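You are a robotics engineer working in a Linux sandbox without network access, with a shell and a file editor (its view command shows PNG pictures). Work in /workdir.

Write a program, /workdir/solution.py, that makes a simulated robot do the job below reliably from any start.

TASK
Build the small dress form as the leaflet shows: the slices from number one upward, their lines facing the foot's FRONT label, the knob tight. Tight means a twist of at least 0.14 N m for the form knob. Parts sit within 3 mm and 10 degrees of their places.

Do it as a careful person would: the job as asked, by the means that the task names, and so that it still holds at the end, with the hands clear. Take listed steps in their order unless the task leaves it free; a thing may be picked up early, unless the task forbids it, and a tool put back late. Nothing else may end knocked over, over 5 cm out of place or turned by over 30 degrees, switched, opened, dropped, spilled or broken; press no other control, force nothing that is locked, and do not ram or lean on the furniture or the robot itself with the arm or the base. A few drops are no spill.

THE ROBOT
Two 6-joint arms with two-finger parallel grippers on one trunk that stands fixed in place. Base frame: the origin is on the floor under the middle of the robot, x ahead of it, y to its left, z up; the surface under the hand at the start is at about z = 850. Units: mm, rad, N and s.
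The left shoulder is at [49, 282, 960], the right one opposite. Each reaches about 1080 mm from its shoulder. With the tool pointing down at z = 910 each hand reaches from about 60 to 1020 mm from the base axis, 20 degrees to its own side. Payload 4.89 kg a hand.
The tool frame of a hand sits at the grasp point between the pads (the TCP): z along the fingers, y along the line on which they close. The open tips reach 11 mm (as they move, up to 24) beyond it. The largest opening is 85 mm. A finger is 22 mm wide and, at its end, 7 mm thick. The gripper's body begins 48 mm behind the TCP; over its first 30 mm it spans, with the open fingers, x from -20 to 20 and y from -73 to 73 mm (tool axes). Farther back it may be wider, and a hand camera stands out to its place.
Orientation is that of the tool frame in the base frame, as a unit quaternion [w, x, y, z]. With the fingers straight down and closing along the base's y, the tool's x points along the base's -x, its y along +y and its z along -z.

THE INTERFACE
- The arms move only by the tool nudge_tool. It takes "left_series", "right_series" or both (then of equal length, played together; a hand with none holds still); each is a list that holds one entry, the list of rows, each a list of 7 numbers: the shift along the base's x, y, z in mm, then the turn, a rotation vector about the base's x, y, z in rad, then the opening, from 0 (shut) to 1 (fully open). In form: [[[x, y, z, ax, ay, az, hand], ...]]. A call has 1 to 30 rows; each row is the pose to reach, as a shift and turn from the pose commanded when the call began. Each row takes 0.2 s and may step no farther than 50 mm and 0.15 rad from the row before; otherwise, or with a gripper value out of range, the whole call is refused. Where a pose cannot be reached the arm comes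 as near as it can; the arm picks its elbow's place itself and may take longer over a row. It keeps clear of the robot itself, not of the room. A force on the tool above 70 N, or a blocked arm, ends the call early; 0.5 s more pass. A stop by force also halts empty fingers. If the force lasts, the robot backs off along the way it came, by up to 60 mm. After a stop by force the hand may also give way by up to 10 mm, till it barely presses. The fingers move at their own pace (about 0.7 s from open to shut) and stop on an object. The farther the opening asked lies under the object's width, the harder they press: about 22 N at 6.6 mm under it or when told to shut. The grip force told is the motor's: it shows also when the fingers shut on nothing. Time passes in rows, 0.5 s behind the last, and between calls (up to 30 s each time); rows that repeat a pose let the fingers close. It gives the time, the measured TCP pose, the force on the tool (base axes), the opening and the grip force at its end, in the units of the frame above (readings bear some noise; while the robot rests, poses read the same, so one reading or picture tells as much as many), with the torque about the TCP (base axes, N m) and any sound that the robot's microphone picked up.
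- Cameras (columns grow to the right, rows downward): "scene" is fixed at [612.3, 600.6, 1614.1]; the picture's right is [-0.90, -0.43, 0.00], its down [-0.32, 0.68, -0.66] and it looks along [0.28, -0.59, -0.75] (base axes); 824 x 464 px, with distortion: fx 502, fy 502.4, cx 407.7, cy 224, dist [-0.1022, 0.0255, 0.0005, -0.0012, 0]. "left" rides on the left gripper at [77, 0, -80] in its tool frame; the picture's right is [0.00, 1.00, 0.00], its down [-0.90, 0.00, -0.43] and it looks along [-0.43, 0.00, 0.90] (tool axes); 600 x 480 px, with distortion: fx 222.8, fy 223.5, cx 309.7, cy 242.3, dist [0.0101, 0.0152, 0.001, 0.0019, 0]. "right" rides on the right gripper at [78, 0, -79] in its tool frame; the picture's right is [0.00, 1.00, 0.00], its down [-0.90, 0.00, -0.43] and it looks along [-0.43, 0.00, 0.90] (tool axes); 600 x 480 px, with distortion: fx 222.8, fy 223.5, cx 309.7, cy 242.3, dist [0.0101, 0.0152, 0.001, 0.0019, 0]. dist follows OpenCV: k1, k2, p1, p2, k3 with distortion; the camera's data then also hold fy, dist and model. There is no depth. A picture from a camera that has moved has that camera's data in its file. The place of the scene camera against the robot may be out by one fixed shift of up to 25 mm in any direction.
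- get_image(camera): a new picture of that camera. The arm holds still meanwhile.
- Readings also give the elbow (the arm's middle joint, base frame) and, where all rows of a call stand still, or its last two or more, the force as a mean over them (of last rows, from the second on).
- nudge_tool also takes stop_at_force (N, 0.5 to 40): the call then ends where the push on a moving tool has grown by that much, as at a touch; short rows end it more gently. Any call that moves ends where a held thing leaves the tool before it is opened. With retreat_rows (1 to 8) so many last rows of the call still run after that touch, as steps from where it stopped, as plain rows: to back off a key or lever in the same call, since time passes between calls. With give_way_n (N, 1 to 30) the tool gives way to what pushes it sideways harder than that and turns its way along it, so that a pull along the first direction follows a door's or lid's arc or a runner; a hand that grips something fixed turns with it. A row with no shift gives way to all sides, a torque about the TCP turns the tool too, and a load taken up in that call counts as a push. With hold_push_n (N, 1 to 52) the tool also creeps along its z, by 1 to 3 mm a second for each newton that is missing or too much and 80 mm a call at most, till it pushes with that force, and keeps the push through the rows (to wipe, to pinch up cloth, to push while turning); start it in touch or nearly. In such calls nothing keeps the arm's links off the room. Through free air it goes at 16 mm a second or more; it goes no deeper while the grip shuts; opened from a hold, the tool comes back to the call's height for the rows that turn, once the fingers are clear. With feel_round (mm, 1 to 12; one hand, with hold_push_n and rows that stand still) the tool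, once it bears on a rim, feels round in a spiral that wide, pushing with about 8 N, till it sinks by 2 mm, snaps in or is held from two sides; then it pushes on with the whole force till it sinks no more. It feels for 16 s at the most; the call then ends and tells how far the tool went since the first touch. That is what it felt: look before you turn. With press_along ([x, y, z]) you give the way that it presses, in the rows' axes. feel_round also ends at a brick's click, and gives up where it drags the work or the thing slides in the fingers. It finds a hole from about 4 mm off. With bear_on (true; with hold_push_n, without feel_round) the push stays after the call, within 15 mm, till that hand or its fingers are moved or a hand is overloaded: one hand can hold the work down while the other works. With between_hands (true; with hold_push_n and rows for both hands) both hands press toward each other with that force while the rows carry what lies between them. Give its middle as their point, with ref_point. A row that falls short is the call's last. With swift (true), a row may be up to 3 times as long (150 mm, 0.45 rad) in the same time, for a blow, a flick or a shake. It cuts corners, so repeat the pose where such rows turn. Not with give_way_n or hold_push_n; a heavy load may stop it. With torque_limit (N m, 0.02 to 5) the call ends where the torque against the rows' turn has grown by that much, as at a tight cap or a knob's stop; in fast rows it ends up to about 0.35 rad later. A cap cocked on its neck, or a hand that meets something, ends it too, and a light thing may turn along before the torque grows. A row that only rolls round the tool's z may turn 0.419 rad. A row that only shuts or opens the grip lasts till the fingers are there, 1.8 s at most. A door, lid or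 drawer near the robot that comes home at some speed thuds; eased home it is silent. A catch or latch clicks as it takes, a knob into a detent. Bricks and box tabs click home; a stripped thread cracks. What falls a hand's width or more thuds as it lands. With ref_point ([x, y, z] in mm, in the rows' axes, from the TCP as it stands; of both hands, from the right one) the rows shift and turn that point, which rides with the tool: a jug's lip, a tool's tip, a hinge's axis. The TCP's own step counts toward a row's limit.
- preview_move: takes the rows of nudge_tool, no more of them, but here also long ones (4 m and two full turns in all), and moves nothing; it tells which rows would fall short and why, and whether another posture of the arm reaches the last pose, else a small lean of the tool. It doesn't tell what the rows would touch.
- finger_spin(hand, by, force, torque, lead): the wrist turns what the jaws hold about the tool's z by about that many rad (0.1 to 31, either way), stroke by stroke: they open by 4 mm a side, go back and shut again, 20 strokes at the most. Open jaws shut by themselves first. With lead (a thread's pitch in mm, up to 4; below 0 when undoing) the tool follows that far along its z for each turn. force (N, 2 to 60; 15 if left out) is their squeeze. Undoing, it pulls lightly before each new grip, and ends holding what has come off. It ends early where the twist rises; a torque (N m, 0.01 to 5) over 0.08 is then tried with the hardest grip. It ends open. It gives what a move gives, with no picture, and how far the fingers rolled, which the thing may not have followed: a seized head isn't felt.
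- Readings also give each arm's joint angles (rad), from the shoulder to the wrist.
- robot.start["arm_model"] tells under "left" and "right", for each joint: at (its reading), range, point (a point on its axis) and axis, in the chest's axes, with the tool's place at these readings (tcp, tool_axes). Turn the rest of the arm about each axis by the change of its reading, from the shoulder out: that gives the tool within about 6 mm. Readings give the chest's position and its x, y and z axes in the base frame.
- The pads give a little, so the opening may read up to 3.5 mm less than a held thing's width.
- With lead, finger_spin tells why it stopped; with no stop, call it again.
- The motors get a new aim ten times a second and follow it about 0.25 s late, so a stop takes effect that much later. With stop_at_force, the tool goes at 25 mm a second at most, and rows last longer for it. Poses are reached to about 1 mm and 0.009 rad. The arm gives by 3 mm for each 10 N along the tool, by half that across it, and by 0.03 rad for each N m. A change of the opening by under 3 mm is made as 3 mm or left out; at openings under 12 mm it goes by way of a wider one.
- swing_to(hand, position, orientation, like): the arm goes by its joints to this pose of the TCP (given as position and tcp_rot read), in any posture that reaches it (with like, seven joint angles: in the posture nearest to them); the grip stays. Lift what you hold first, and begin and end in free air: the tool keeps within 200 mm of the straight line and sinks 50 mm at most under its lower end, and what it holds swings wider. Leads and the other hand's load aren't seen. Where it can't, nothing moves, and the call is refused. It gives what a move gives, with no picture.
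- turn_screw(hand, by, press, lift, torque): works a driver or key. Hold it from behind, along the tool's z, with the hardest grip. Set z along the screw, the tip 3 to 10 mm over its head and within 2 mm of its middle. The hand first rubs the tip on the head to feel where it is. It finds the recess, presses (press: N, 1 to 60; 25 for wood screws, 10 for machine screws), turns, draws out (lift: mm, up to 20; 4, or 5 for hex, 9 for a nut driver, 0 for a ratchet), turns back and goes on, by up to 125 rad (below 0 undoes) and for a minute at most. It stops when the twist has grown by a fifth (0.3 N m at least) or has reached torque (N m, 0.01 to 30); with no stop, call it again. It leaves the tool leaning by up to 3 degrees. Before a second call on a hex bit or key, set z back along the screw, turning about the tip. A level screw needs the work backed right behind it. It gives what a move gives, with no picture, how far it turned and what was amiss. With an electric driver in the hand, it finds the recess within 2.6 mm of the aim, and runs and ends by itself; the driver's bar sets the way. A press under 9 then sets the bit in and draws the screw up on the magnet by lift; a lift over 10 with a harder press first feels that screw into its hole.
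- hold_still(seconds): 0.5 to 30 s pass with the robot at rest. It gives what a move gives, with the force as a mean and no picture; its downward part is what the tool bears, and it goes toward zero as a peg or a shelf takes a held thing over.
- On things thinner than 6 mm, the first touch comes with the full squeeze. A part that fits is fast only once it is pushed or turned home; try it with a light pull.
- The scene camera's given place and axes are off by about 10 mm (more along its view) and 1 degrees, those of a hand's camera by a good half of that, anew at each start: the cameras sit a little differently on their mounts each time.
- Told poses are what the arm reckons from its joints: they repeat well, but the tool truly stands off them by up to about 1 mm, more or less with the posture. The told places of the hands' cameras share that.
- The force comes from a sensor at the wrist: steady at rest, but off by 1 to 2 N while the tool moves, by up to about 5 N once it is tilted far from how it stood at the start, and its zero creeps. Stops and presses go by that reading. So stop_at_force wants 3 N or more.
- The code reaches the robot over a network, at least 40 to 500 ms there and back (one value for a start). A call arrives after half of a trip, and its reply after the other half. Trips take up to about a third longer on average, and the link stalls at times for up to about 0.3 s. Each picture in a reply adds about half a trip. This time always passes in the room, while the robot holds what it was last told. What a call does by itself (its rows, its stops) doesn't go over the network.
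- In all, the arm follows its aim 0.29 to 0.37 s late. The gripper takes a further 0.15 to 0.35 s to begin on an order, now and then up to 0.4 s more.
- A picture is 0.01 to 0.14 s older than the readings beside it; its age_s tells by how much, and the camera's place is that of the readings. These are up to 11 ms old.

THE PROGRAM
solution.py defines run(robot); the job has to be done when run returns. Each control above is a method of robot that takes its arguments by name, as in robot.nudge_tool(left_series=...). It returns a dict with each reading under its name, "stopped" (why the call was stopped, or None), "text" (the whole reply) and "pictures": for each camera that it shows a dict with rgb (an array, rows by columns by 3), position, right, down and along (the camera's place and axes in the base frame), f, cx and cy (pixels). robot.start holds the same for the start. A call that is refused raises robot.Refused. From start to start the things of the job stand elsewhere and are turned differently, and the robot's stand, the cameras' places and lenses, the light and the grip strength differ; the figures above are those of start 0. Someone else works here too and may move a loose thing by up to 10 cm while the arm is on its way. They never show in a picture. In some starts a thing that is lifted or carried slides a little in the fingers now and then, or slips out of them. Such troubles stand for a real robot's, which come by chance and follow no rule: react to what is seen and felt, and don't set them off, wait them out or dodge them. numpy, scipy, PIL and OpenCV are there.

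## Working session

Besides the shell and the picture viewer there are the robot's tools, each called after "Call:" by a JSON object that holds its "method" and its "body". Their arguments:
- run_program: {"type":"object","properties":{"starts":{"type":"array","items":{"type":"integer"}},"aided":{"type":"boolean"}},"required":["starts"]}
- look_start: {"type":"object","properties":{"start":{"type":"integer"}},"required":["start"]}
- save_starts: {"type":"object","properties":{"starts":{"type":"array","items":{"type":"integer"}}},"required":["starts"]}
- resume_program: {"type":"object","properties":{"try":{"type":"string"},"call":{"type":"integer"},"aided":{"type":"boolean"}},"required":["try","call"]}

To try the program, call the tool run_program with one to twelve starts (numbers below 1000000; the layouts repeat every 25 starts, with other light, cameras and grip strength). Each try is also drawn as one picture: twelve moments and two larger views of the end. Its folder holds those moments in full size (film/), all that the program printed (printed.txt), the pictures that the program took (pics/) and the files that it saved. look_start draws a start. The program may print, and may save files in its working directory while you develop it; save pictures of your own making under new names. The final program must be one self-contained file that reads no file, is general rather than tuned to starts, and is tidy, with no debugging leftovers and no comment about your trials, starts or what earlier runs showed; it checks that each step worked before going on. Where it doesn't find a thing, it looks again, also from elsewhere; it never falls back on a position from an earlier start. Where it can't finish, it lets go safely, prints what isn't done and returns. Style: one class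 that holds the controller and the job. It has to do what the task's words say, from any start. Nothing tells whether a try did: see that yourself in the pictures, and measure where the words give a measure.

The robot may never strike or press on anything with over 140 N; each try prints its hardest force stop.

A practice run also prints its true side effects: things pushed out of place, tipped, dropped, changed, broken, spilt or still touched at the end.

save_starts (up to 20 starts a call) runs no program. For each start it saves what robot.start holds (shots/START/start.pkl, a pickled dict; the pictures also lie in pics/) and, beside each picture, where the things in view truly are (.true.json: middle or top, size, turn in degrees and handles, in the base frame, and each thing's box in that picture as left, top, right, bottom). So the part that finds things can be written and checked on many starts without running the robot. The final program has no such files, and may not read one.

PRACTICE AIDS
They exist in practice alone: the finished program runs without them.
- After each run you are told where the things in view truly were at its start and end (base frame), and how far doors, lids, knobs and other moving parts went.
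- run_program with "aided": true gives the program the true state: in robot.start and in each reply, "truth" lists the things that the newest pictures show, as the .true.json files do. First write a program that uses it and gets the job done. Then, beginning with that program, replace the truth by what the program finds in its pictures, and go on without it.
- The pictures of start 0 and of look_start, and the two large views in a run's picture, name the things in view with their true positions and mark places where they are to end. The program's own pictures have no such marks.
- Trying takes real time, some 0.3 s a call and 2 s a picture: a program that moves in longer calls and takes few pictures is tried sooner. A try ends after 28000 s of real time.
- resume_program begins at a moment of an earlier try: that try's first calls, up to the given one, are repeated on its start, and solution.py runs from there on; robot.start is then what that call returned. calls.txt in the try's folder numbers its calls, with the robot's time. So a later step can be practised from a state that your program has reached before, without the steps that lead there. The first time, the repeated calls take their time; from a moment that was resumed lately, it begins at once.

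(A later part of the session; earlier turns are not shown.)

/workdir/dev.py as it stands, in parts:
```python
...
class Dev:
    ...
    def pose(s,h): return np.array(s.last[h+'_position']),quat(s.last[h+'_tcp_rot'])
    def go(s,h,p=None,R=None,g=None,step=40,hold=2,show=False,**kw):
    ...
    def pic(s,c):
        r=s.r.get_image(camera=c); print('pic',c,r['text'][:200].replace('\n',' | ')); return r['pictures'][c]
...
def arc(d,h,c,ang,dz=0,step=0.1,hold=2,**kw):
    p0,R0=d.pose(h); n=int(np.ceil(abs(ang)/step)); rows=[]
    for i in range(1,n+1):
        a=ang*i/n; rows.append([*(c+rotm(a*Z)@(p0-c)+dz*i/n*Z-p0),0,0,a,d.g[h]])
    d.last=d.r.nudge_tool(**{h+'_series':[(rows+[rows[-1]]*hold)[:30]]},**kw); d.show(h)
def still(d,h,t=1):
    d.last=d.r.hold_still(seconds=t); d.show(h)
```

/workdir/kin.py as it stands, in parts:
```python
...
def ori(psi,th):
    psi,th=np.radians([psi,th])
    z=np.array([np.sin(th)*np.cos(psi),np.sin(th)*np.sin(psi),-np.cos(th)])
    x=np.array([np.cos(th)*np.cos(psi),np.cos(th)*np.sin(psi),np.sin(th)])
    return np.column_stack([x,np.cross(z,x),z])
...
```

```bash
cd /workdir; cat geo.py; cat common.py; cat g1.py; cat mont.py; ls runs; tail -5 runs/008_start1/calls.txt | cut -c1-200
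```

```text
from common import *; from kin import *
from scipy.optimize import least_squares
from scipy.ndimage import gaussian_filter1d
import glob
def fix(p,c):
    q=dict(p); R=np.array([p['right'],p['down'],p['along']]); U,_,V=np.linalg.svd(R); R=U@V
    q['position']=p['position']+R.T@c[3:6]; R=rotm(c[:3])@R; q['right'],q['down'],q['along']=R
    q['cx']=p['cx']-0.5; q['cy']=p['cy']-0.5
    if len(c)>6: q['f']=p['f']*(1+c[6]); q['fy']=p['fy']*(1+c[6]); q['cx']=p['cx']+c[7]; q['cy']=p['cy']+c[8]
    return q
def samp(p,P):
    uv=proj(p,P).astype(np.float32)
    if 'f32' not in p: p['f32']=p['rgb'].astype(np.float32)
    return cv2.remap(p['f32'],uv[...,0],uv[...,1],cv2.INTER_CUBIC,borderMode=cv2.BORDER_REPLICATE)
def visible(p,P,m=12):
    u,v=proj(p,P); return (P-p['position'])@p['along']>30 and m<u<600-m and m<v<480-m and (v<275 or (abs(u-310)<60 and v<400))
def rect(a,b):
    t=np.linspace(-1,1,7)
    P=[];N=[]
    for s in (1,-1):
        P+=[(s*a,x*(b-1.5)) for x in t]; N+=[(s,0)]*7
        P+=[(x*(a-1.5),s*b) for x in t]; N+=[(0,s)]*7
    return np.array(P),np.array(N,float)
def r2(a): return np.array([[np.cos(a),-np.sin(a)],[np.sin(a),np.cos(a)]])
def hole(p,c,yaw,z,rng=9,size=(6.3,4.3)):
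    g=np.arange(-rng-10,rng+10.1,0.5); X,Y=np.meshgrid(g,g,indexing='ij')
    Q=np.stack([X,Y],-1)@r2(yaw).T+c
    im=np.log(samp(p,np.dstack([Q,np.full_like(X,z)])).max(2).clip(0,255)+8)
    a=cv2.blur(im,(17,25)); b=cv2.blur(im,(27,35)); ring=(b*27*35-a*17*25)/(27*35-17*25)
    sc=(ring-a)[20:-20,20:-20]; i,j=np.unravel_index(sc.argmax(),sc.shape); c=Q[i+20,j+20]
    x=np.array([*c,yaw,*size])
    for it in range(4):
        P,N=rect(x[3],x[4]); R=r2(x[2]); s=np.arange(-2.5,2.51,0.1)
        W=(P[:,None]+s[None,:,None]*N[:,None])@R.T+x[:2]
        pr=samp(p,np.dstack([W,np.full(W.shape[:2],z)])).sum(2)
        gr=gaussian_filter1d(pr,4,axis=1,order=1); k=gr[:,1:-1].argmax(1)+1; ii=np.arange(len(k))
        d=s[k]+0.1*0.5*(gr[ii,k-1]-gr[ii,k+1])/np.minimum(gr[ii,k-1]-2*gr[ii,k]+gr[ii,k+1],-1e-6)
        J=np.column_stack([N@R.T,P[:,0]*N[:,1]-P[:,1]*N[:,0],abs(N[:,0]),abs(N[:,1])])
        r=least_squares(lambda e:J@e-d,np.zeros(5),loss='cauchy',f_scale=0.2); x+=r.x
    return x,np.median(abs(r.fun)),sc.max()
def load(s):
    d=pickle.load(open(sorted(glob.glob(f'/workdir/runs/00[67]_start{s}/recs.pkl'))[0],'rb')); return d['recs'],truth(s)
def calib(s,h,intr=False,verbose=True):
    recs,T=load(s); V=[r['pic'] for r in recs if r['h']==h]
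    L={n:np.array([*t['centre'][:2],t['centre'][2]+t['size'][2]/2+(0.5 if 'slice' in n else 0),np.radians(t['yaw'])]) for n,t in T.items() if n!='form pole' and t['tilt']==0}
    pc=T['form pole']['centre']; L['foot']=np.array([pc[0]+128,pc[1],903,np.pi/2])
    c=np.zeros(9 if intr else 6)
    for rnd in range(3):
        obs=[];S=[]
        for k,v in enumerate(V):
            p=fix(v,c)
            for n,l in L.items():
                d=l[:3]-p['position']
                if not visible(p,l[:3]) or np.linalg.norm(d)>400 or -d[2]/np.linalg.norm(d)<0.6: continue
                x,e,sc=hole(p,l[:2],l[3],l[2],[12,5,3][rnd])
                if e<0.15 and sc>0.15 and abs(x[3]-6.3)<1 and abs(x[4]-4.3)<1: obs.append((k,n,proj(p,[x[0],x[1],l[2]]))); S.append((n,*x,np.linalg.norm(d)))
        names=sorted({o[1] for o in obs})
        def res(x):
            P=[fix(v,x[:len(c)]) for v in V]; X=x[len(c):].reshape(-1,3)
            return np.r_[np.concatenate([proj(P[k],X[names.index(n)])-uv for k,n,uv in obs]),0.02*(X-np.array([L[n][:3] for n in names])).ravel()]
        r=least_squares(res,np.r_[c,np.concatenate([L[n][:3] for n in names])],loss='cauchy',f_scale=0.5,x_scale='jac')
        c=r.x[:len(c)]
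        for n,X in zip(names,r.x[len(c):].reshape(-1,3)): L[n][:3]=X
    if verbose:
        print(s,h,len(obs),'rot',np.degrees(c[:3]).round(2),'t',c[3:].round(3),'med px',np.median(abs(r.fun[:2*len(obs)])).round(2),'hole',np.median([q[4:6] for q in S if q[-1]<220],0).round(2))
    L={n:L[n] for n in names if sum(o[1]==n for o in obs)>=3}
    return c,L,[fix(v,c) for v in V],T
if __name__=='__main__':
    np.set_printoptions(suppress=True,linewidth=200)
    out={}
    for s in [1,16,19,0,24]:
        for h in ['left','right']:
            calib(s,h,True)
            c,L,V,T=out[s,h]=calib(s,h)
            print('     ',' '.join('%s(%.1f,%.1f,%.1f)'%(n[:5],*(l[:2]-T.get(n,T['form pole'])['centre'][:2]),l[2]) for n,l in L.items()))
    pickle.dump({k:(v[0],v[1]) for k,v in out.items()},open('cal.pkl','wb'))
import numpy as np, cv2, pickle, json
def proj(p,P):
    P=np.asarray(P,float); d=P-np.asarray(p['position'])
    x=d@np.asarray(p['right']); y=d@np.asarray(p['down']); z=d@np.asarray(p['along'])
    x=x/z;y=y/z
    k1,k2,p1,p2,k3=p['dist']; r=x*x+y*y
    g=1+r*(k1+r*(k2+r*k3))
    u=x*g+2*p1*x*y+p2*(r+2*x*x); v=y*g+p1*(r+2*y*y)+2*p2*x*y
    return np.stack([p['f']*u+p['cx'],p['fy']*v+p['cy']],-1)
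def ortho(p,x0,x1,y0,y1,z,s):
    X,Y=np.meshgrid(np.arange(x1,x0,-1/s),np.arange(y1,y0,-1/s),indexing='ij')
    uv=proj(p,np.stack([X,Y,np.full_like(X,z)],-1)).astype(np.float32)
    return cv2.remap(p['rgb'],uv[...,0],uv[...,1],cv2.INTER_CUBIC)
def start(s): return pickle.load(open(f'/workdir/shots/{s}/start.pkl','rb'))
def truth(s):
    T={}
    for c in ['scene','left','right']:
        for t in json.load(open(f'/workdir/shots/{s}/pics/000_{c}.true.json'))['things']: T[t['name']]=t
    return T
def save(n,im): cv2.imwrite(f'/workdir/pics/{n}.png',np.ascontiguousarray(im[...,::-1]))
def loadpic(path):
    p=json.load(open(path.replace('.png','.json')))
    for k in ['position','right','down','along','dist']: p[k]=np.array(p[k])
    p['rgb']=cv2.imread(path)[...,::-1].copy(); return p
import pickle
def run(robot):
    d=Dev(robot)
    T={t['name']:t for t in robot.start['truth']['things']} if isinstance(robot.start['truth'],dict) else {t['name']:t for t in robot.start['truth']}
    c=T['form pole']['centre']; F=np.array([c[0]+128,c[1],0.])
    recs=[]
    def view(h,cam,psi,th):
        R=ori(psi,th); p=np.array(cam)-R@[77,0,-80]
        d.go(h,p,R); pic=robot.get_image(camera=h)['pictures'][h]
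        recs.append(dict(h=h,pic=pic,p=d.pose(h)[0],R=d.pose(h)[1],q=d.last[h+'_joint angles']))
    d.go('right',[450,-400,1150]); 
    for h,s in (('left',1),('right',-1)):
        view(h,[700,s*200,1200],180,-12)
        view(h,F+[-90,s*200,1110],180,-15)
        view(h,F+[-50,s*400,1080],-s*90,55)
        view(h,F+[-40,s*260,1040],-s*90,25)
        view(h,F+[-20,s*120,1060],-s*90,55)
        view(h,F+[20,s*230,1040],-s*60,40)
        view(h,F+[-60,s*260,1060],-s*130,0)
        view(h,F+[-110,s*280,1040],180,0)
        view(h,F+[-60,s*220,1070],s*110,0)
        d.go(h,[450,s*400,1150],ori(180,0))
    pickle.dump(dict(recs=recs,T=T),open('recs.pkl','wb'))
import sys,glob,cv2,numpy as np
d=sys.argv[1]; pat=sys.argv[2]; a=int(sys.argv[3]); b=int(sys.argv[4]); cols=int(sys.argv[5]) if len(sys.argv)>5 else 3
f=[x for x in sorted(glob.glob(d+'/pics/*.png')) if any(p in x for p in pat.split(',')) and '/000_' not in x][a:b]
ims=[]
for x in f:
    im=cv2.imread(x); im=cv2.resize(im,(600,int(600*im.shape[0]/im.shape[1]))); c=np.zeros((480,600,3),np.uint8); c[:im.shape[0]]=im
    cv2.putText(c,x.split('/')[-1][:-4],(5,20),0,0.6,(0,0,255),2); ims.append(c)
ims+=[ims[0]*0]*(-len(ims)%cols)
cv2.imwrite('/workdir/pics/a.png',np.vstack([np.hstack(ims[i:i+cols]) for i in range(0,len(ims),cols)]))
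002_start1
004_start1
005_start1
006_start1
007_start0
007_start11
007_start12
007_start14
007_start16
007_start19
007_start23
007_start24
007_start4
007_start6
008_start1
51 77.9 s nudge_tool
52 77.9 s get_image
53 79.5 s nudge_tool
54 79.6 s get_image
55 81.2 s hold_still
```

Call:
{"method": "resume_program", "body": {"try": "008_start1", "call": 34}}

```text
start 1: the program ran to its end; ended at 173 s after 62 calls; force stops 0; side effects: form knob is still touched; picture: runs/009_start1/film.png
truly, at the start (base frame, mm): form pole middle [729.0, -86.0, 875.0], turned 0.0 degrees; form stem middle [989.0, 68.0, 860.0], turned -81.0 degrees; hem plate middle [721.0, 107.0, 864.0], turned -1.0 degrees; black cork slice middle [821.0, -338.0, 865.0], turned -90.0 degrees; purple cork slice middle [911.0, 178.0, 865.0], turned -90.0 degrees; blue cork slice middle [822.0, -454.0, 865.0], turned -90.0 degrees; teal cork slice middle [926.0, 296.0, 865.0], turned 28.0 degrees; green cork slice middle [821.0, -233.0, 865.0], turned -54.0 degrees; yellow cork slice middle [730.0, 178.0, 865.0], turned -90.0 degrees; orange cork slice middle [748.0, -429.0, 865.0], turned 75.0 degrees; red cork slice middle [730.0, 294.0, 865.0], turned -90.0 degrees; pink cork slice middle [903.0, -454.0, 865.0], turned -90.0 degrees; beige cork slice middle [817.0, 178.0, 865.0], turned -90.0 degrees; grey cork slice middle [732.0, -338.0, 865.0], turned -90.0 degrees; cream cork slice middle [834.0, 290.0, 865.0], turned -74.0 degrees; white cork slice middle [903.0, -368.0, 865.0], turned 35.0 degrees
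truly, at the end (base frame, mm): form pole middle [856.0, -83.0, 1001.0], turned 90.0 degrees; form stem middle [989.0, 68.0, 860.0], turned -81.0 degrees; hem plate middle [721.0, 107.0, 864.0], turned -1.0 degrees; black cork slice middle [857.0, -83.0, 899.0], turned -90.0 degrees; purple cork slice middle [911.0, 178.0, 865.0], turned -90.0 degrees; blue cork slice middle [822.0, -454.0, 865.0], turned -90.0 degrees; teal cork slice middle [926.0, 296.0, 865.0], turned 28.0 degrees; green cork slice middle [821.0, -233.0, 865.0], turned -54.0 degrees; yellow cork slice middle [730.0, 178.0, 865.0], turned -90.0 degrees; orange cork slice middle [748.0, -430.0, 865.0], turned 75.0 degrees; red cork slice middle [730.0, 294.0, 865.0], turned -90.0 degrees; pink cork slice middle [903.0, -454.0, 865.0], turned -90.0 degrees; beige cork slice middle [817.0, 178.0, 865.0], turned -90.0 degrees; grey cork slice middle [732.0, -338.0, 865.0], turned -90.0 degrees; cream cork slice middle [834.0, 290.0, 865.0], turned -74.0 degrees; white cork slice middle [903.0, -368.0, 865.0], turned 35.0 degrees
```

```bash
cd /workdir; grep -v ^pic runs/009_start1/log.txt | cut -c1-200; python3 mont.py runs/009_start1 left,right 0 12 3
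```

```text
57.8 right [750.0, -250.0, 1100.2] [-0.001, 0.259, 0.966, -0.003] F [-1.52, -0.02, 0.01] T [-0.02, -0.11, -0.01] w 43.0 0.0 None 
60.9 right [821.7, -347.4, 941.1] [-0.325, 0.626, 0.628, 0.328] F [-1.53, 0.97, 1.35] T [-0.24, -0.14, -0.23] w 67.9 0.1 None 
62.5 right [821.6, -347.3, 896.4] [-0.325, 0.626, 0.628, 0.328] F [-1.38, 0.51, 1.59] T [-0.32, -0.13, -0.19] w 67.9 0.0 None 
64.5 right [821.6, -347.4, 881.3] [-0.327, 0.628, 0.627, 0.325] F [-2.23, 0.48, 1.89] T [-0.31, -0.2, -0.32] w 67.9 0.1 None 
66.9 right [821.6, -347.4, 881.4] [-0.327, 0.628, 0.627, 0.325] F [-2.31, 0.5, 2.06] T [-0.3, -0.2, -0.33] w 53.5 30.7 None 
69.1 right [821.5, -347.4, 942.2] [-0.327, 0.628, 0.627, 0.325] F [-1.62, 0.4, 0.76] T [-0.14, -0.11, -0.19] w 53.5 30.7 None 
71.9 right [856.2, -179.1, 1164.4] [-0.326, 0.626, 0.628, 0.327] F [-2.22, 0.29, 1.41] T [-0.15, -0.18, -0.27] w 53.5 30.4 None 
74.2 right [856.7, -89.8, 1164.4] [-0.325, 0.626, 0.628, 0.328] F [-1.78, 0.71, 0.96] T [-0.19, -0.14, -0.22] w 53.5 30.0 None 
77.1 right [856.9, -89.9, 1149.3] [-0.328, 0.628, 0.627, 0.325] F [-2.01, 0.23, 1.3] T [-0.2, -0.18, -0.25] w 53.5 30.5 None 
80.8 right [857.1, -89.1, 1126.9] [-0.328, 0.628, 0.627, 0.325] F [-2.15, 0.76, 2.07] T [-0.35, -0.19, -0.29] w 53.5 30.6 None 
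82.5 right [857.1, -89.1, 1126.9] [-0.328, 0.628, 0.627, 0.325] F [-2.16, 0.66, 2.02] T [-0.34, -0.16, -0.25] w 53.5 30.5 None 
84.5 right [857.2, -90.0, 1126.7] [-0.324, 0.629, 0.625, 0.329] F [-2.02, 0.73, 1.03] T [-0.19, -0.18, -0.29] w 53.5 30.2 None 
86.5 right [855.6, -88.9, 1126.8] [-0.325, 0.626, 0.628, 0.328] F [-2.02, 1.03, 1.19] T [-0.22, -0.16, -0.27] w 53.5 30.4 None 
88.5 right [856.3, -87.8, 1127.2] [-0.327, 0.628, 0.627, 0.324] F [-2.22, 0.48, 1.1] T [-0.28, -0.18, -0.28] w 53.5 30.1 None 
90.4 right [857.0, -91.3, 1126.8] [-0.328, 0.625, 0.627, 0.33] F [-2.45, 1.34, 1.5] T [-0.31, -0.19, -0.34] w 53.5 30.2 None 
92.4 right [856.7, -89.2, 1127.0] [-0.327, 0.628, 0.627, 0.324] F [-2.35, 0.06, 1.1] T [-0.18, -0.21, -0.34] w 53.5 30.4 None 
95.4 right [856.8, -89.6, 1077.3] [-0.325, 0.626, 0.628, 0.327] F [-2.01, 1.4, 1.74] T [-0.39, -0.18, -0.25] w 53.5 30.7 None 
98.4 right [856.2, -89.8, 1026.3] [-0.327, 0.628, 0.627, 0.325] F [-2.19, 0.48, 1.38] T [-0.28, -0.2, -0.3] w 53.5 30.0 None 
101.2 right [856.6, -89.4, 977.2] [-0.325, 0.627, 0.628, 0.327] F [-1.92, 0.62, 1.14] T [-0.23, -0.17, -0.25] w 53.5 30.4 None 
104.1 right [856.5, -88.7, 927.3] [-0.326, 0.626, 0.628, 0.327] F [-2.29, 3.11, 2.4] T [-0.29, -0.19, -0.3] w 53.5 30.3 None 
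106.0 right [856.4, -88.6, 917.2] [-0.328, 0.627, 0.627, 0.326] F [-2.1, 4.0, 2.0] T [-0.32, -0.14, -0.25] w 53.5 30.7 stopped in row 6 (right hand): the force on the tool changed by as much as was as
108.5 right [856.7, -89.8, 947.6] [-0.327, 0.63, 0.624, 0.327] F [-2.18, 1.0, 0.69] T [-0.16, -0.18, -0.29] w 53.5 30.6 None 
110.9 right [856.2, -89.6, 947.5] [-0.319, 0.645, 0.609, 0.335] F [-2.49, 0.9, 1.23] T [-0.24, -0.17, -0.32] w 53.5 30.8 None 
113.3 right [855.8, -89.2, 947.3] [-0.312, 0.659, 0.593, 0.343] F [-1.63, 1.09, 1.38] T [-0.3, -0.14, -0.23] w 53.5 30.8 None 
116.0 right [855.1, -90.2, 947.2] [-0.293, 0.684, 0.563, 0.36] F [2.35, 1.88, 0.48] T [-0.22, -0.19, 0.01] w 53.5 30.5 None 
118.8 right [855.3, -90.2, 946.9] [-0.31, 0.66, 0.591, 0.346] F [-1.48, 0.58, 0.67] T [-0.17, -0.08, -0.2] w 53.5 30.3 None 
121.6 right [856.4, -89.9, 946.9] [-0.326, 0.629, 0.626, 0.327] F [-1.93, 0.89, 1.07] T [-0.25, -0.14, -0.26] w 53.5 30.2 None 
124.3 right [857.6, -89.4, 947.1] [-0.344, 0.597, 0.656, 0.31] F [-2.23, 1.25, 1.92] T [-0.25, -0.28, -0.37] w 53.5 30.4 None 
127.1 right [856.8, -89.9, 947.3] [-0.325, 0.629, 0.625, 0.329] F [-2.02, 0.73, 1.17] T [-0.27, -0.17, -0.28] w 53.5 30.5 None 
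129.2 right [857.7, -90.0, 947.4] [-0.325, 0.629, 0.625, 0.329] F [-2.0, 1.03, 1.17] T [-0.29, -0.16, -0.27] w 53.5 30.1 None 
131.2 right [858.3, -89.9, 947.4] [-0.325, 0.629, 0.625, 0.329] F [-2.56, 1.07, 1.4] T [-0.25, -0.16, -0.27] w 53.5 30.7 None 
133.2 right [858.9, -89.3, 947.4] [-0.327, 0.629, 0.625, 0.326] F [-6.95, 0.24, 1.46] T [-0.32, -0.08, -0.29] w 53.5 30.2 None 
135.2 right [860.7, -90.4, 947.6] [-0.329, 0.63, 0.624, 0.324] F [-10.88, -0.29, 4.14] T [-0.27, 0.08, -0.19] w 53.5 30.4 None 
137.1 right [859.5, -90.0, 946.5] [-0.326, 0.629, 0.625, 0.327] F [-3.43, 0.78, 2.03] T [-0.24, -0.15, -0.24] w 53.5 30.1 None 
140.4 right [857.2, -90.1, 915.9] [-0.328, 0.627, 0.628, 0.325] F [-1.2, 0.8, 1.0] T [-0.27, -0.19, -0.26] w 53.5 30.8 stopped in row 13 (right hand): the force on the tool changed by as much as was a
142.6 right [857.2, -90.1, 916.1] [-0.328, 0.627, 0.628, 0.325] F [-1.7, 0.69, 1.47] T [-0.26, -0.15, -0.23] w 72.8 0.1 None 
144.2 right [856.9, -139.3, 950.7] [-0.327, 0.627, 0.627, 0.326] F [-2.37, 1.19, 1.17] T [-0.27, -0.16, -0.3] w 72.8 0.0 None 
146.7 right [856.4, -179.5, 1165.3] [-0.328, 0.627, 0.628, 0.325] F [-2.44, 1.14, 1.94] T [-0.33, -0.18, -0.29] w 72.8 0.1 None 
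148.6 right [835.4, -221.0, 1141.6] [-0.228, 0.445, 0.834, 0.236] F [-2.1, 1.3, 0.7] T [-0.2, -0.25, -0.14] w 72.8 0.2 None right hand out of reach, approached as far as the arm can: row 5 (row 5: joi
152.2 right [909.2, -263.3, 944.8] [0.342, 0.001, 0.94, -0.002] F [0.34, -1.61, 0.85] T [0.09, 0.08, 0.06] w 42.7 0.1 None 
153.9 right [908.3, -263.4, 900.1] [0.342, 0.001, 0.94, -0.002] F [0.63, -1.43, 0.39] T [0.12, 0.1, 0.08] w 42.7 0.1 None 
155.8 right [908.9, -263.4, 887.0] [0.341, -0.002, 0.94, 0.004] F [-0.03, -1.39, 0.54] T [0.09, 0.03, 0.06] w 42.7 0.0 None 
157.6 right [910.1, -263.1, 887.4] [0.344, 0.0, 0.939, -0.001] F [-0.22, -1.28, 0.37] T [0.09, 0.0, 0.05] w 26.9 31.1 None 
159.6 right [908.1, -264.1, 944.5] [0.34, 0.0, 0.94, -0.001] F [0.47, -1.49, 0.23] T [0.1, 0.05, 0.04] w 26.9 31.0 None 
162.3 right [800.3, -249.8, 1170.3] [0.343, 0.0, 0.939, -0.001] F [0.3, -1.25, 0.11] T [0.11, 0.07, 0.05] w 26.9 30.7 None 
165.3 right [845.8, -81.6, 1174.4] [0.343, 0.001, 0.939, -0.002] F [0.79, -1.67, 0.47] T [0.12, 0.13, 0.08] w 26.9 30.6 None 
166.8 right [846.5, -81.4, 1166.2] [0.342, 0.002, 0.94, 0.003] F [0.26, -1.63, 0.31] T [0.15, 0.04, 0.11] w 26.9 31.4 None 
170.5 left [700.1, 200.2, 1149.9] [-0.124, -0.695, 0.698, -0.122] F [-0.27, -0.61, 0.73] T [0.04, -0.07, 0.04] w 85.0 0.1 None 
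173.1 left [870.0, 39.8, 1089.7] [-0.353, -0.571, 0.679, -0.297] F [0.44, -1.01, 2.2] T [0.16, 0.04, -0.06] w 85.0 0.1 None 
```

View /workdir/pics/a.png

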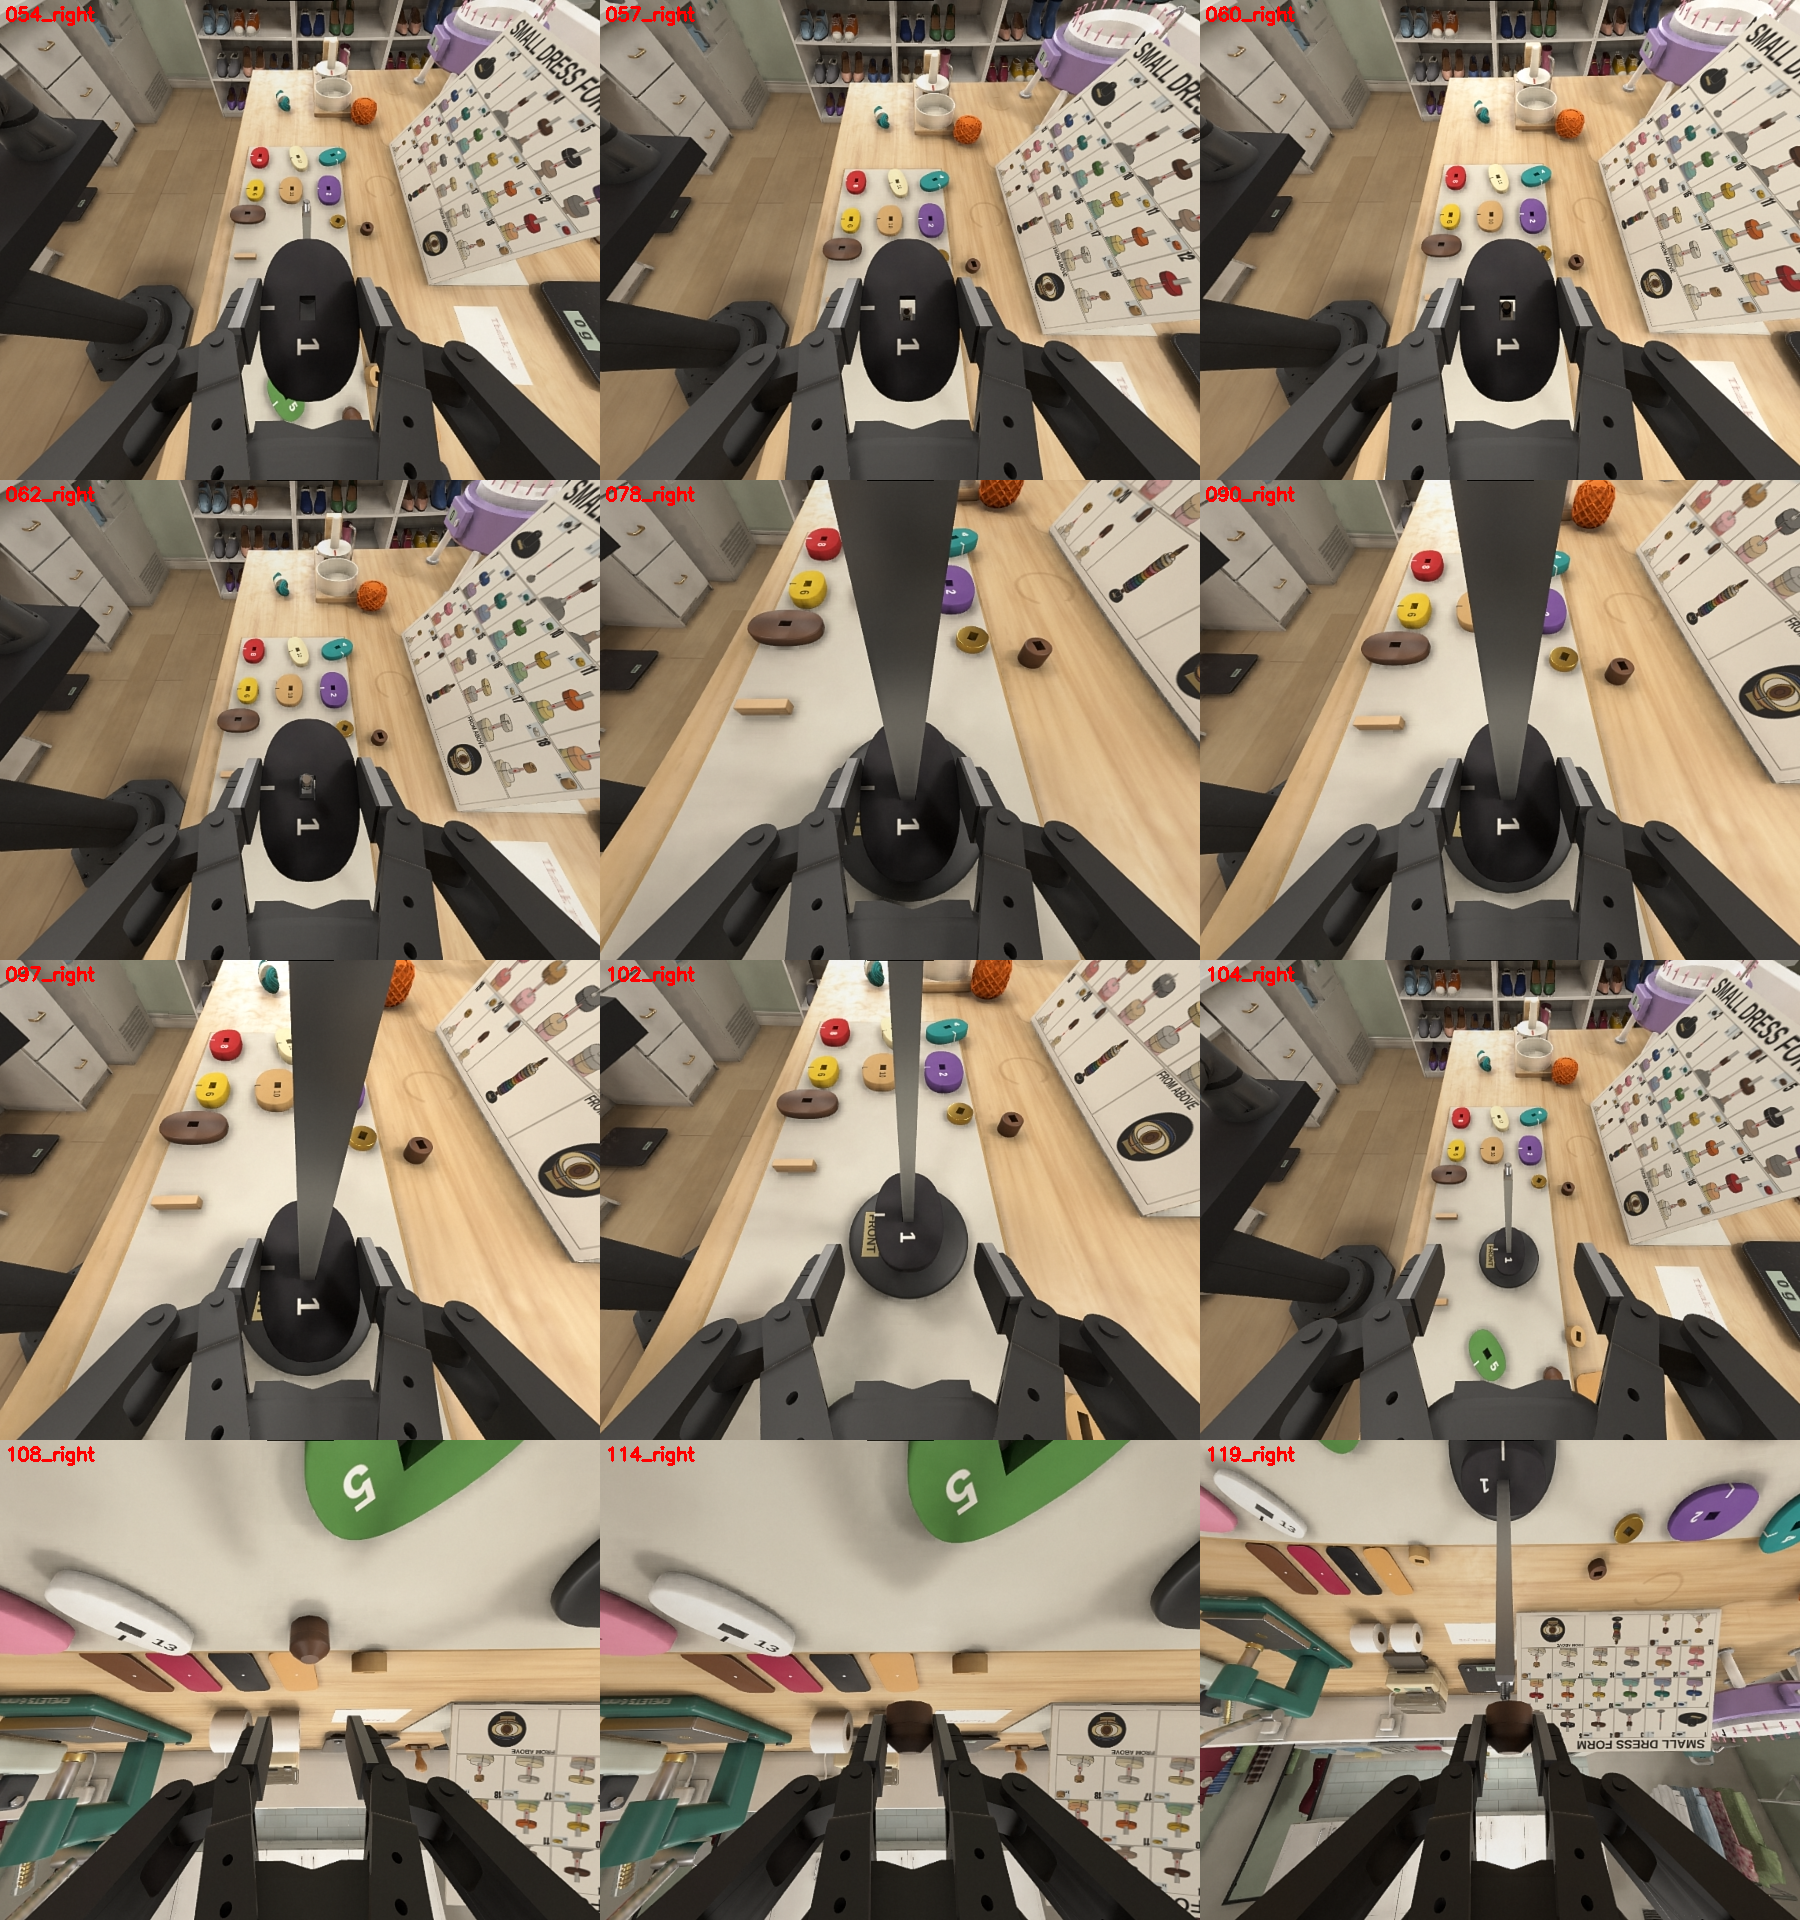

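```bash
cd /workdir; tail -4 runs/009_start1/calls.txt; ls runs/009_start1/pics | tail -4; python3 -c "
import cv2,glob,numpy as np
f=sorted(glob.glob('runs/009_start1/pics/*left.png'))[-1]; a=cv2.imread(f)
g=sorted(glob.glob('runs/009_start1/pics/*right.png'))[-1]; b=cv2.imread(g)
cv2.imwrite('pics/a.png',np.hstack([cv2.resize(a,None,fx=1.5,fy=1.5),cv2.resize(b[200:380,240:380],(560,720),interpolation=cv2.INTER_CUBIC)]))"
```

```text
93 166.9 s get_image
94 170.5 s nudge_tool
95 173.1 s nudge_tool
96 173.2 s get_image
119_right.json
119_right.png
122_left.json
122_left.png
```

View /workdir/pics/a.png

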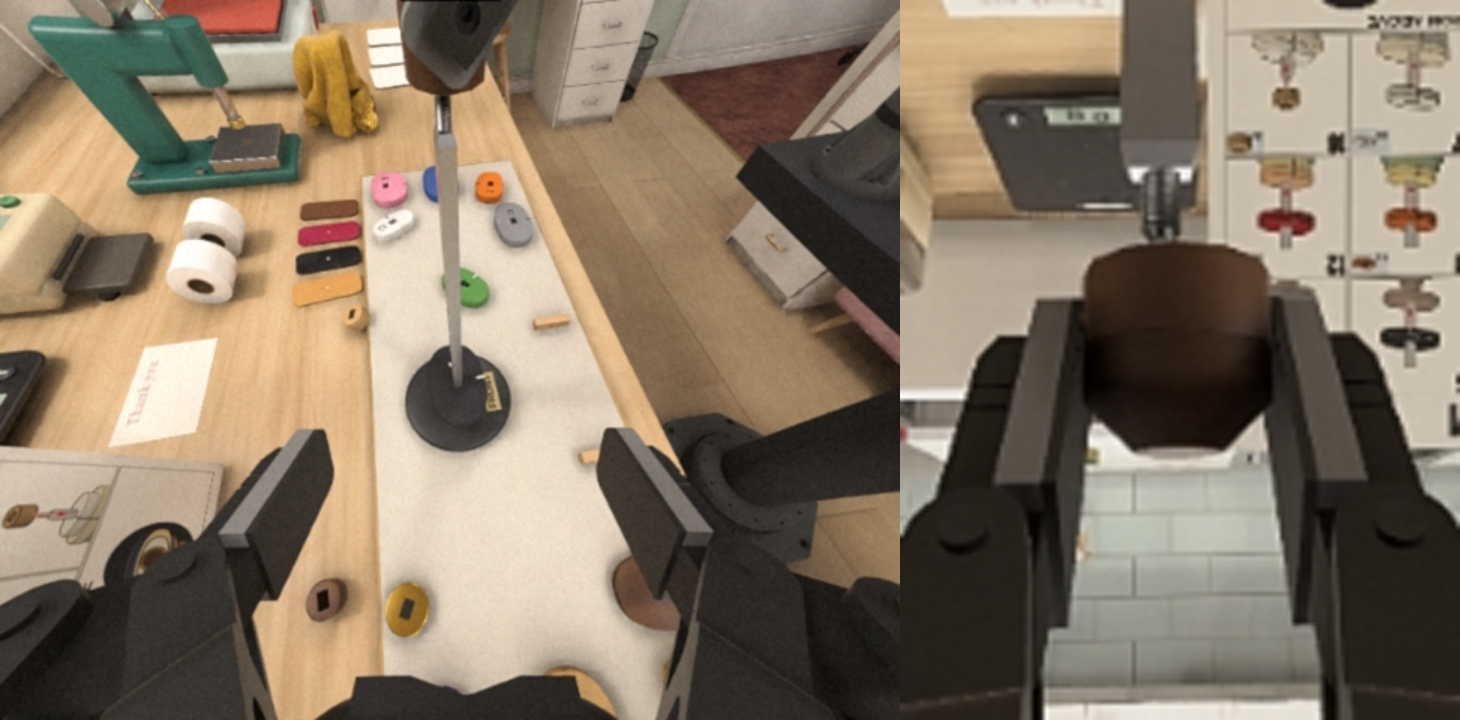

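```bash
cd /workdir; cat > e3.py <<'E'
def run(robot):
    d=Dev(robot); h='right'
    d.last=robot.hold_still(seconds=0.5); d.g[h]=0
    d.go('left',[870,50,1125],ori(-100,60)); d.pic('left')
    p,R=d.pose(h); c=np.array([855.7,-81.5,0])
    d.go(h,p-[0.5,0.8,0],R)
    d.go(h,p-[0.5,0.8,20],R,step=1,stop_at_force=3); still(d,h); d.pic('left'); d.pic(h)
    d.go(h,d.pose(h)[0]-[0,0,1],R,hold=5); d.pic('left')
    arc(d,h,c,-0.6); d.pic('left'); d.pic(h)
    for k in range(8):
        d.go(h,g=0.5,hold=3); d.pic('left')
        arc(d,h,c,1.2,step=0.14)
        d.go(h,g=0,hold=4)
        arc(d,h,c,-1.2,dz=-0.2,torque_limit=0.3,hold=4); d.pic('left')
E
cat kin.py dev.py e3.py > solution.py
```

```text
(no output)
```

Call:
{"method": "resume_program", "body": {"try": "009_start1", "call": 96}}

```text
start 1: the program ran to its end; ended at 259 s after 61 calls; force stops 0; side effects: none; picture: runs/010_start1/film.png
truly, at the start (base frame, mm): form pole middle [729.0, -86.0, 875.0], turned 0.0 degrees; form stem middle [989.0, 68.0, 860.0], turned -81.0 degrees; hem plate middle [721.0, 107.0, 864.0], turned -1.0 degrees; black cork slice middle [821.0, -338.0, 865.0], turned -90.0 degrees; purple cork slice middle [911.0, 178.0, 865.0], turned -90.0 degrees; blue cork slice middle [822.0, -454.0, 865.0], turned -90.0 degrees; teal cork slice middle [926.0, 296.0, 865.0], turned 28.0 degrees; green cork slice middle [821.0, -233.0, 865.0], turned -54.0 degrees; yellow cork slice middle [730.0, 178.0, 865.0], turned -90.0 degrees; orange cork slice middle [748.0, -429.0, 865.0], turned 75.0 degrees; red cork slice middle [730.0, 294.0, 865.0], turned -90.0 degrees; pink cork slice middle [903.0, -454.0, 865.0], turned -90.0 degrees; beige cork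 slice middle [817.0, 178.0, 865.0], turned -90.0 degrees; grey cork slice middle [732.0, -338.0, 865.0], turned -90.0 degrees; cream cork slice middle [834.0, 290.0, 865.0], turned -74.0 degrees; white cork slice middle [903.0, -368.0, 865.0], turned 35.0 degrees
truly, at the end (base frame, mm): form pole middle [855.0, -81.0, 1001.0], turned 90.0 degrees; form stem middle [989.0, 68.0, 860.0], turned -81.0 degrees; hem plate middle [721.0, 107.0, 864.0], turned -1.0 degrees; black cork slice middle [856.0, -81.0, 899.0], turned -90.0 degrees; purple cork slice middle [911.0, 178.0, 865.0], turned -90.0 degrees; blue cork slice middle [822.0, -454.0, 865.0], turned -90.0 degrees; teal cork slice middle [926.0, 296.0, 865.0], turned 28.0 degrees; green cork slice middle [821.0, -233.0, 865.0], turned -54.0 degrees; yellow cork slice middle [730.0, 178.0, 865.0], turned -90.0 degrees; orange cork slice middle [748.0, -430.0, 865.0], turned 75.0 degrees; red cork slice middle [730.0, 294.0, 865.0], turned -90.0 degrees; pink cork slice middle [903.0, -454.0, 865.0], turned -90.0 degrees; beige cork slice middle [817.0, 178.0, 865.0], turned -90.0 degrees; grey cork slice middle [732.0, -338.0, 865.0], turned -90.0 degrees; cream cork slice middle [834.0, 290.0, 865.0], turned -74.0 degrees; white cork slice middle [903.0, -368.0, 865.0], turned 35.0 degrees
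```

```bash
cd /workdir; grep -v ^pic runs/010_start1/log.txt | cut -c1-220 | head -32; python3 -c "
import cv2,glob,numpy as np
f=sorted(glob.glob('runs/010_start1/pics/*left.png'))
f=[x for x in f if int(x.split('/')[-1][:3])>122]
ims=[cv2.resize(cv2.imread(x)[0:260,230:380],None,fx=1.6,fy=1.6,interpolation=cv2.INTER_CUBIC) for x in f][:16]
cv2.imwrite('pics/a.png',np.vstack([np.hstack(ims[:8]),np.hstack(ims[8:16])]))"
```

```text
177.9 left [870.1, 49.9, 1125.3] [-0.383, -0.558, 0.661, -0.323] F [0.04, -0.77, 1.71] T [0.16, 0.04, -0.11] w 85.0 0.1 None hardest press of base, trunk or arm so far: 80 N| stops so far: 3
179.4 right [789.8, -155.6, 1206.8] [0.469, -0.315, 0.747, -0.35] F [1.26, -1.21, -0.35] T [-0.03, 0.02, 0.03] w 0.0 24.7 None hardest press of base, trunk or arm so far: 80 N| stops so far: 3
184.8 right [788.7, -154.7, 1187.0] [0.469, -0.315, 0.747, -0.35] F [1.49, -1.38, 0.13] T [-0.01, 0.08, 0.05] w 0.0 24.4 None hardest press of base, trunk or arm so far: 80 N| stops so far: 3
186.4 right [788.7, -154.7, 1187.1] [0.469, -0.315, 0.747, -0.35] F [1.42, -1.37, 0.19] T [0.0, 0.12, 0.03] w 0.0 24.9 None hardest press of base, trunk or arm so far: 80 N| stops so far: 3
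188.6 right [788.9, -154.8, 1185.8] [0.469, -0.315, 0.747, -0.35] F [1.55, -0.94, -0.07] T [-0.03, 0.06, -0.02] w 0.0 24.4 None hardest press of base, trunk or arm so far: 80 N| stops so far: 3
191.2 right [758.6, -103.9, 1185.8] [0.345, -0.083, 0.807, -0.471] F [2.11, -0.74, -1.66] T [-0.19, -0.09, -0.18] w 0.0 24.8 None hardest press of base, trunk or arm so far: 80 N| stops so far: 3
193.6 right [758.7, -104.1, 1185.8] [0.345, -0.083, 0.807, -0.471] F [2.04, -0.79, -1.76] T [-0.22, -0.09, -0.21] w 42.3 0.1 None hardest press of base, trunk or arm so far: 80 N| stops so far: 3
196.7 right [841.8, -180.0, 1186.0] [0.552, -0.523, 0.62, -0.196] F [0.46, -0.28, 0.77] T [-0.11, 0.12, -0.02] w 42.3 0.1 None hardest press of base, trunk or arm so far: 80 N| stops so far: 3
199.1 right [841.8, -180.0, 1185.9] [0.552, -0.523, 0.62, -0.196] F [0.38, -0.55, 0.61] T [-0.09, 0.1, -0.03] w 0.0 22.9 None hardest press of base, trunk or arm so far: 80 N| stops so far: 3
200.5 right [823.1, -175.2, 1185.3] [0.532, -0.462, 0.666, -0.245] F [1.6, -2.1, 0.1] T [0.01, 0.11, 0.2] w 0.0 23.6 stopped in row 3 (right hand): the torque grew by the amount asked; the commanded pose is now the measu
202.8 right [823.2, -175.7, 1185.7] [0.533, -0.463, 0.665, -0.245] F [1.56, -1.84, 0.15] T [-0.02, 0.1, 0.16] w 42.3 0.1 None hardest press of base, trunk or arm so far: 80 N| stops so far: 3
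205.9 right [931.5, -145.9, 1185.6] [-0.576, 0.759, -0.287, -0.099] F [-1.76, 1.04, 1.0] T [-0.25, -0.07, -0.38] w 42.3 0.1 None hardest press of base, trunk or arm so far: 80 N| stops so far: 3
208.3 right [931.4, -146.0, 1185.7] [-0.576, 0.759, -0.287, -0.098] F [-2.07, 1.22, 1.1] T [-0.27, -0.05, -0.36] w 0.0 24.5 None hardest press of base, trunk or arm so far: 80 N| stops so far: 3
210.3 right [890.3, -174.8, 1184.1] [-0.583, 0.658, -0.473, 0.052] F [-0.9, -0.2, 0.4] T [-0.12, 0.02, -0.18] w 0.0 24.8 stopped in row 7 (right hand): the torque grew by the amount asked; the commanded pose is now the m
212.6 right [890.2, -174.8, 1185.4] [-0.584, 0.659, -0.471, 0.05] F [-0.38, -0.65, 1.08] T [-0.18, 0.13, -0.07] w 42.3 0.1 None hardest press of base, trunk or arm so far: 80 N| stops so far: 3
214.5 right [938.7, -136.1, 1185.2] [-0.57, 0.774, -0.242, -0.13] F [-1.6, 1.0, 1.3] T [-0.27, -0.05, -0.27] w 42.3 0.1 None right hand out of reach, approached as far as the arm can: row 5 (row 5: the arm is stretched; 
217.1 right [938.5, -136.3, 1185.5] [-0.57, 0.774, -0.241, -0.132] F [-1.55, 1.18, 1.25] T [-0.25, -0.04, -0.26] w 0.0 23.6 None hardest press of base, trunk or arm so far: 80 N| stops so far: 3
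220.0 right [878.3, -179.4, 1184.5] [-0.579, 0.627, -0.514, 0.088] F [0.1, -0.5, 1.4] T [-0.22, 0.17, -0.05] w 0.0 24.1 stopped in row 9 (right hand): the torque grew by the amount asked; the commanded pose is now the me
222.3 right [877.8, -178.4, 1186.1] [-0.579, 0.629, -0.511, 0.086] F [-0.23, -0.74, 0.81] T [-0.11, 0.07, -0.07] w 42.7 0.0 None hardest press of base, trunk or arm so far: 80 N| stops so far: 3
224.5 right [939.1, -136.1, 1185.5] [-0.569, 0.775, -0.24, -0.135] F [-2.0, 1.3, 1.1] T [-0.26, -0.06, -0.33] w 42.7 0.0 None right hand out of reach, approached as far as the arm can: row 6 (row 6: joint 3 at its end (1
227.3 right [938.5, -136.2, 1186.0] [-0.569, 0.775, -0.24, -0.135] F [-1.37, 0.95, 1.2] T [-0.24, -0.05, -0.24] w 0.0 24.8 None hardest press of base, trunk or arm so far: 80 N| stops so far: 3
230.4 right [873.2, -179.5, 1184.2] [-0.577, 0.615, -0.527, 0.102] F [-0.2, -2.0, 0.9] T [-0.08, 0.11, 0.08] w 0.0 24.9 stopped in row 9 (right hand): the torque grew by the amount asked; the commanded pose is now the me
232.8 right [872.6, -179.4, 1185.0] [-0.578, 0.616, -0.525, 0.101] F [0.01, -1.62, 0.22] T [-0.02, 0.02, 0.08] w 42.7 0.2 None hardest press of base, trunk or arm so far: 80 N| stops so far: 3
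235.2 right [938.0, -135.5, 1184.5] [-0.571, 0.774, -0.235, -0.136] F [-1.7, 1.3, 1.4] T [-0.3, -0.05, -0.3] w 43.0 0.0 None right hand out of reach, approached as far as the arm can: row 7 (row 7: joint 3 at its end (1 
237.5 right [937.7, -135.6, 1184.5] [-0.571, 0.774, -0.236, -0.136] F [-1.86, 1.23, 1.58] T [-0.33, -0.07, -0.33] w 0.0 25.1 None hardest press of base, trunk or arm so far: 80 N| stops so far: 3
238.6 right [943.3, -139.6, 1181.6] [-0.572, 0.771, -0.248, -0.13] F [-2.1, 1.2, 0.1] T [-0.17, -0.06, -0.31] w 0.0 24.8 stopped in row 2 (right hand): the torque grew by the amount asked; the commanded pose is now the m
240.9 right [941.2, -137.4, 1184.1] [-0.572, 0.772, -0.245, -0.133] F [-2.34, 1.27, 1.57] T [-0.33, -0.08, -0.39] w 42.7 0.2 None hardest press of base, trunk or arm so far: 80 N| stops so far: 3
242.0 right [941.5, -136.3, 1183.4] [-0.571, 0.773, -0.24, -0.135] F [-1.8, 1.1, 1.1] T [-0.26, -0.06, -0.3] w 43.0 0.0 None right hand out of reach, approached as far as the arm can: row 1 (row 1: joint 3 at its end (1 
244.3 right [941.3, -136.0, 1183.8] [-0.571, 0.773, -0.24, -0.135] F [-2.05, 1.37, 1.25] T [-0.27, -0.07, -0.34] w 0.0 24.8 None hardest press of base, trunk or arm so far: 80 N| stops so far: 3
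245.4 right [946.3, -140.8, 1181.1] [-0.572, 0.77, -0.252, -0.13] F [-1.2, 0.5, 0.4] T [-0.2, -0.01, -0.19] w 0.0 25.4 stopped in row 2 (right hand): the torque grew by the amount asked; the commanded pose is now the mea
247.7 right [943.6, -138.5, 1183.6] [-0.572, 0.77, -0.249, -0.132] F [-1.56, 0.73, 1.61] T [-0.33, -0.01, -0.23] w 42.3 0.1 None hardest press of base, trunk or arm so far: 80 N| stops so far: 3
249.0 right [944.0, -137.0, 1183.4] [-0.572, 0.772, -0.243, -0.134] F [-1.7, 1.1, 2.0] T [-0.34, -0.06, -0.29] w 42.3 0.1 None right hand out of reach, approached as far as the arm can: row 1 (row 1: joint 3 at its end (
```

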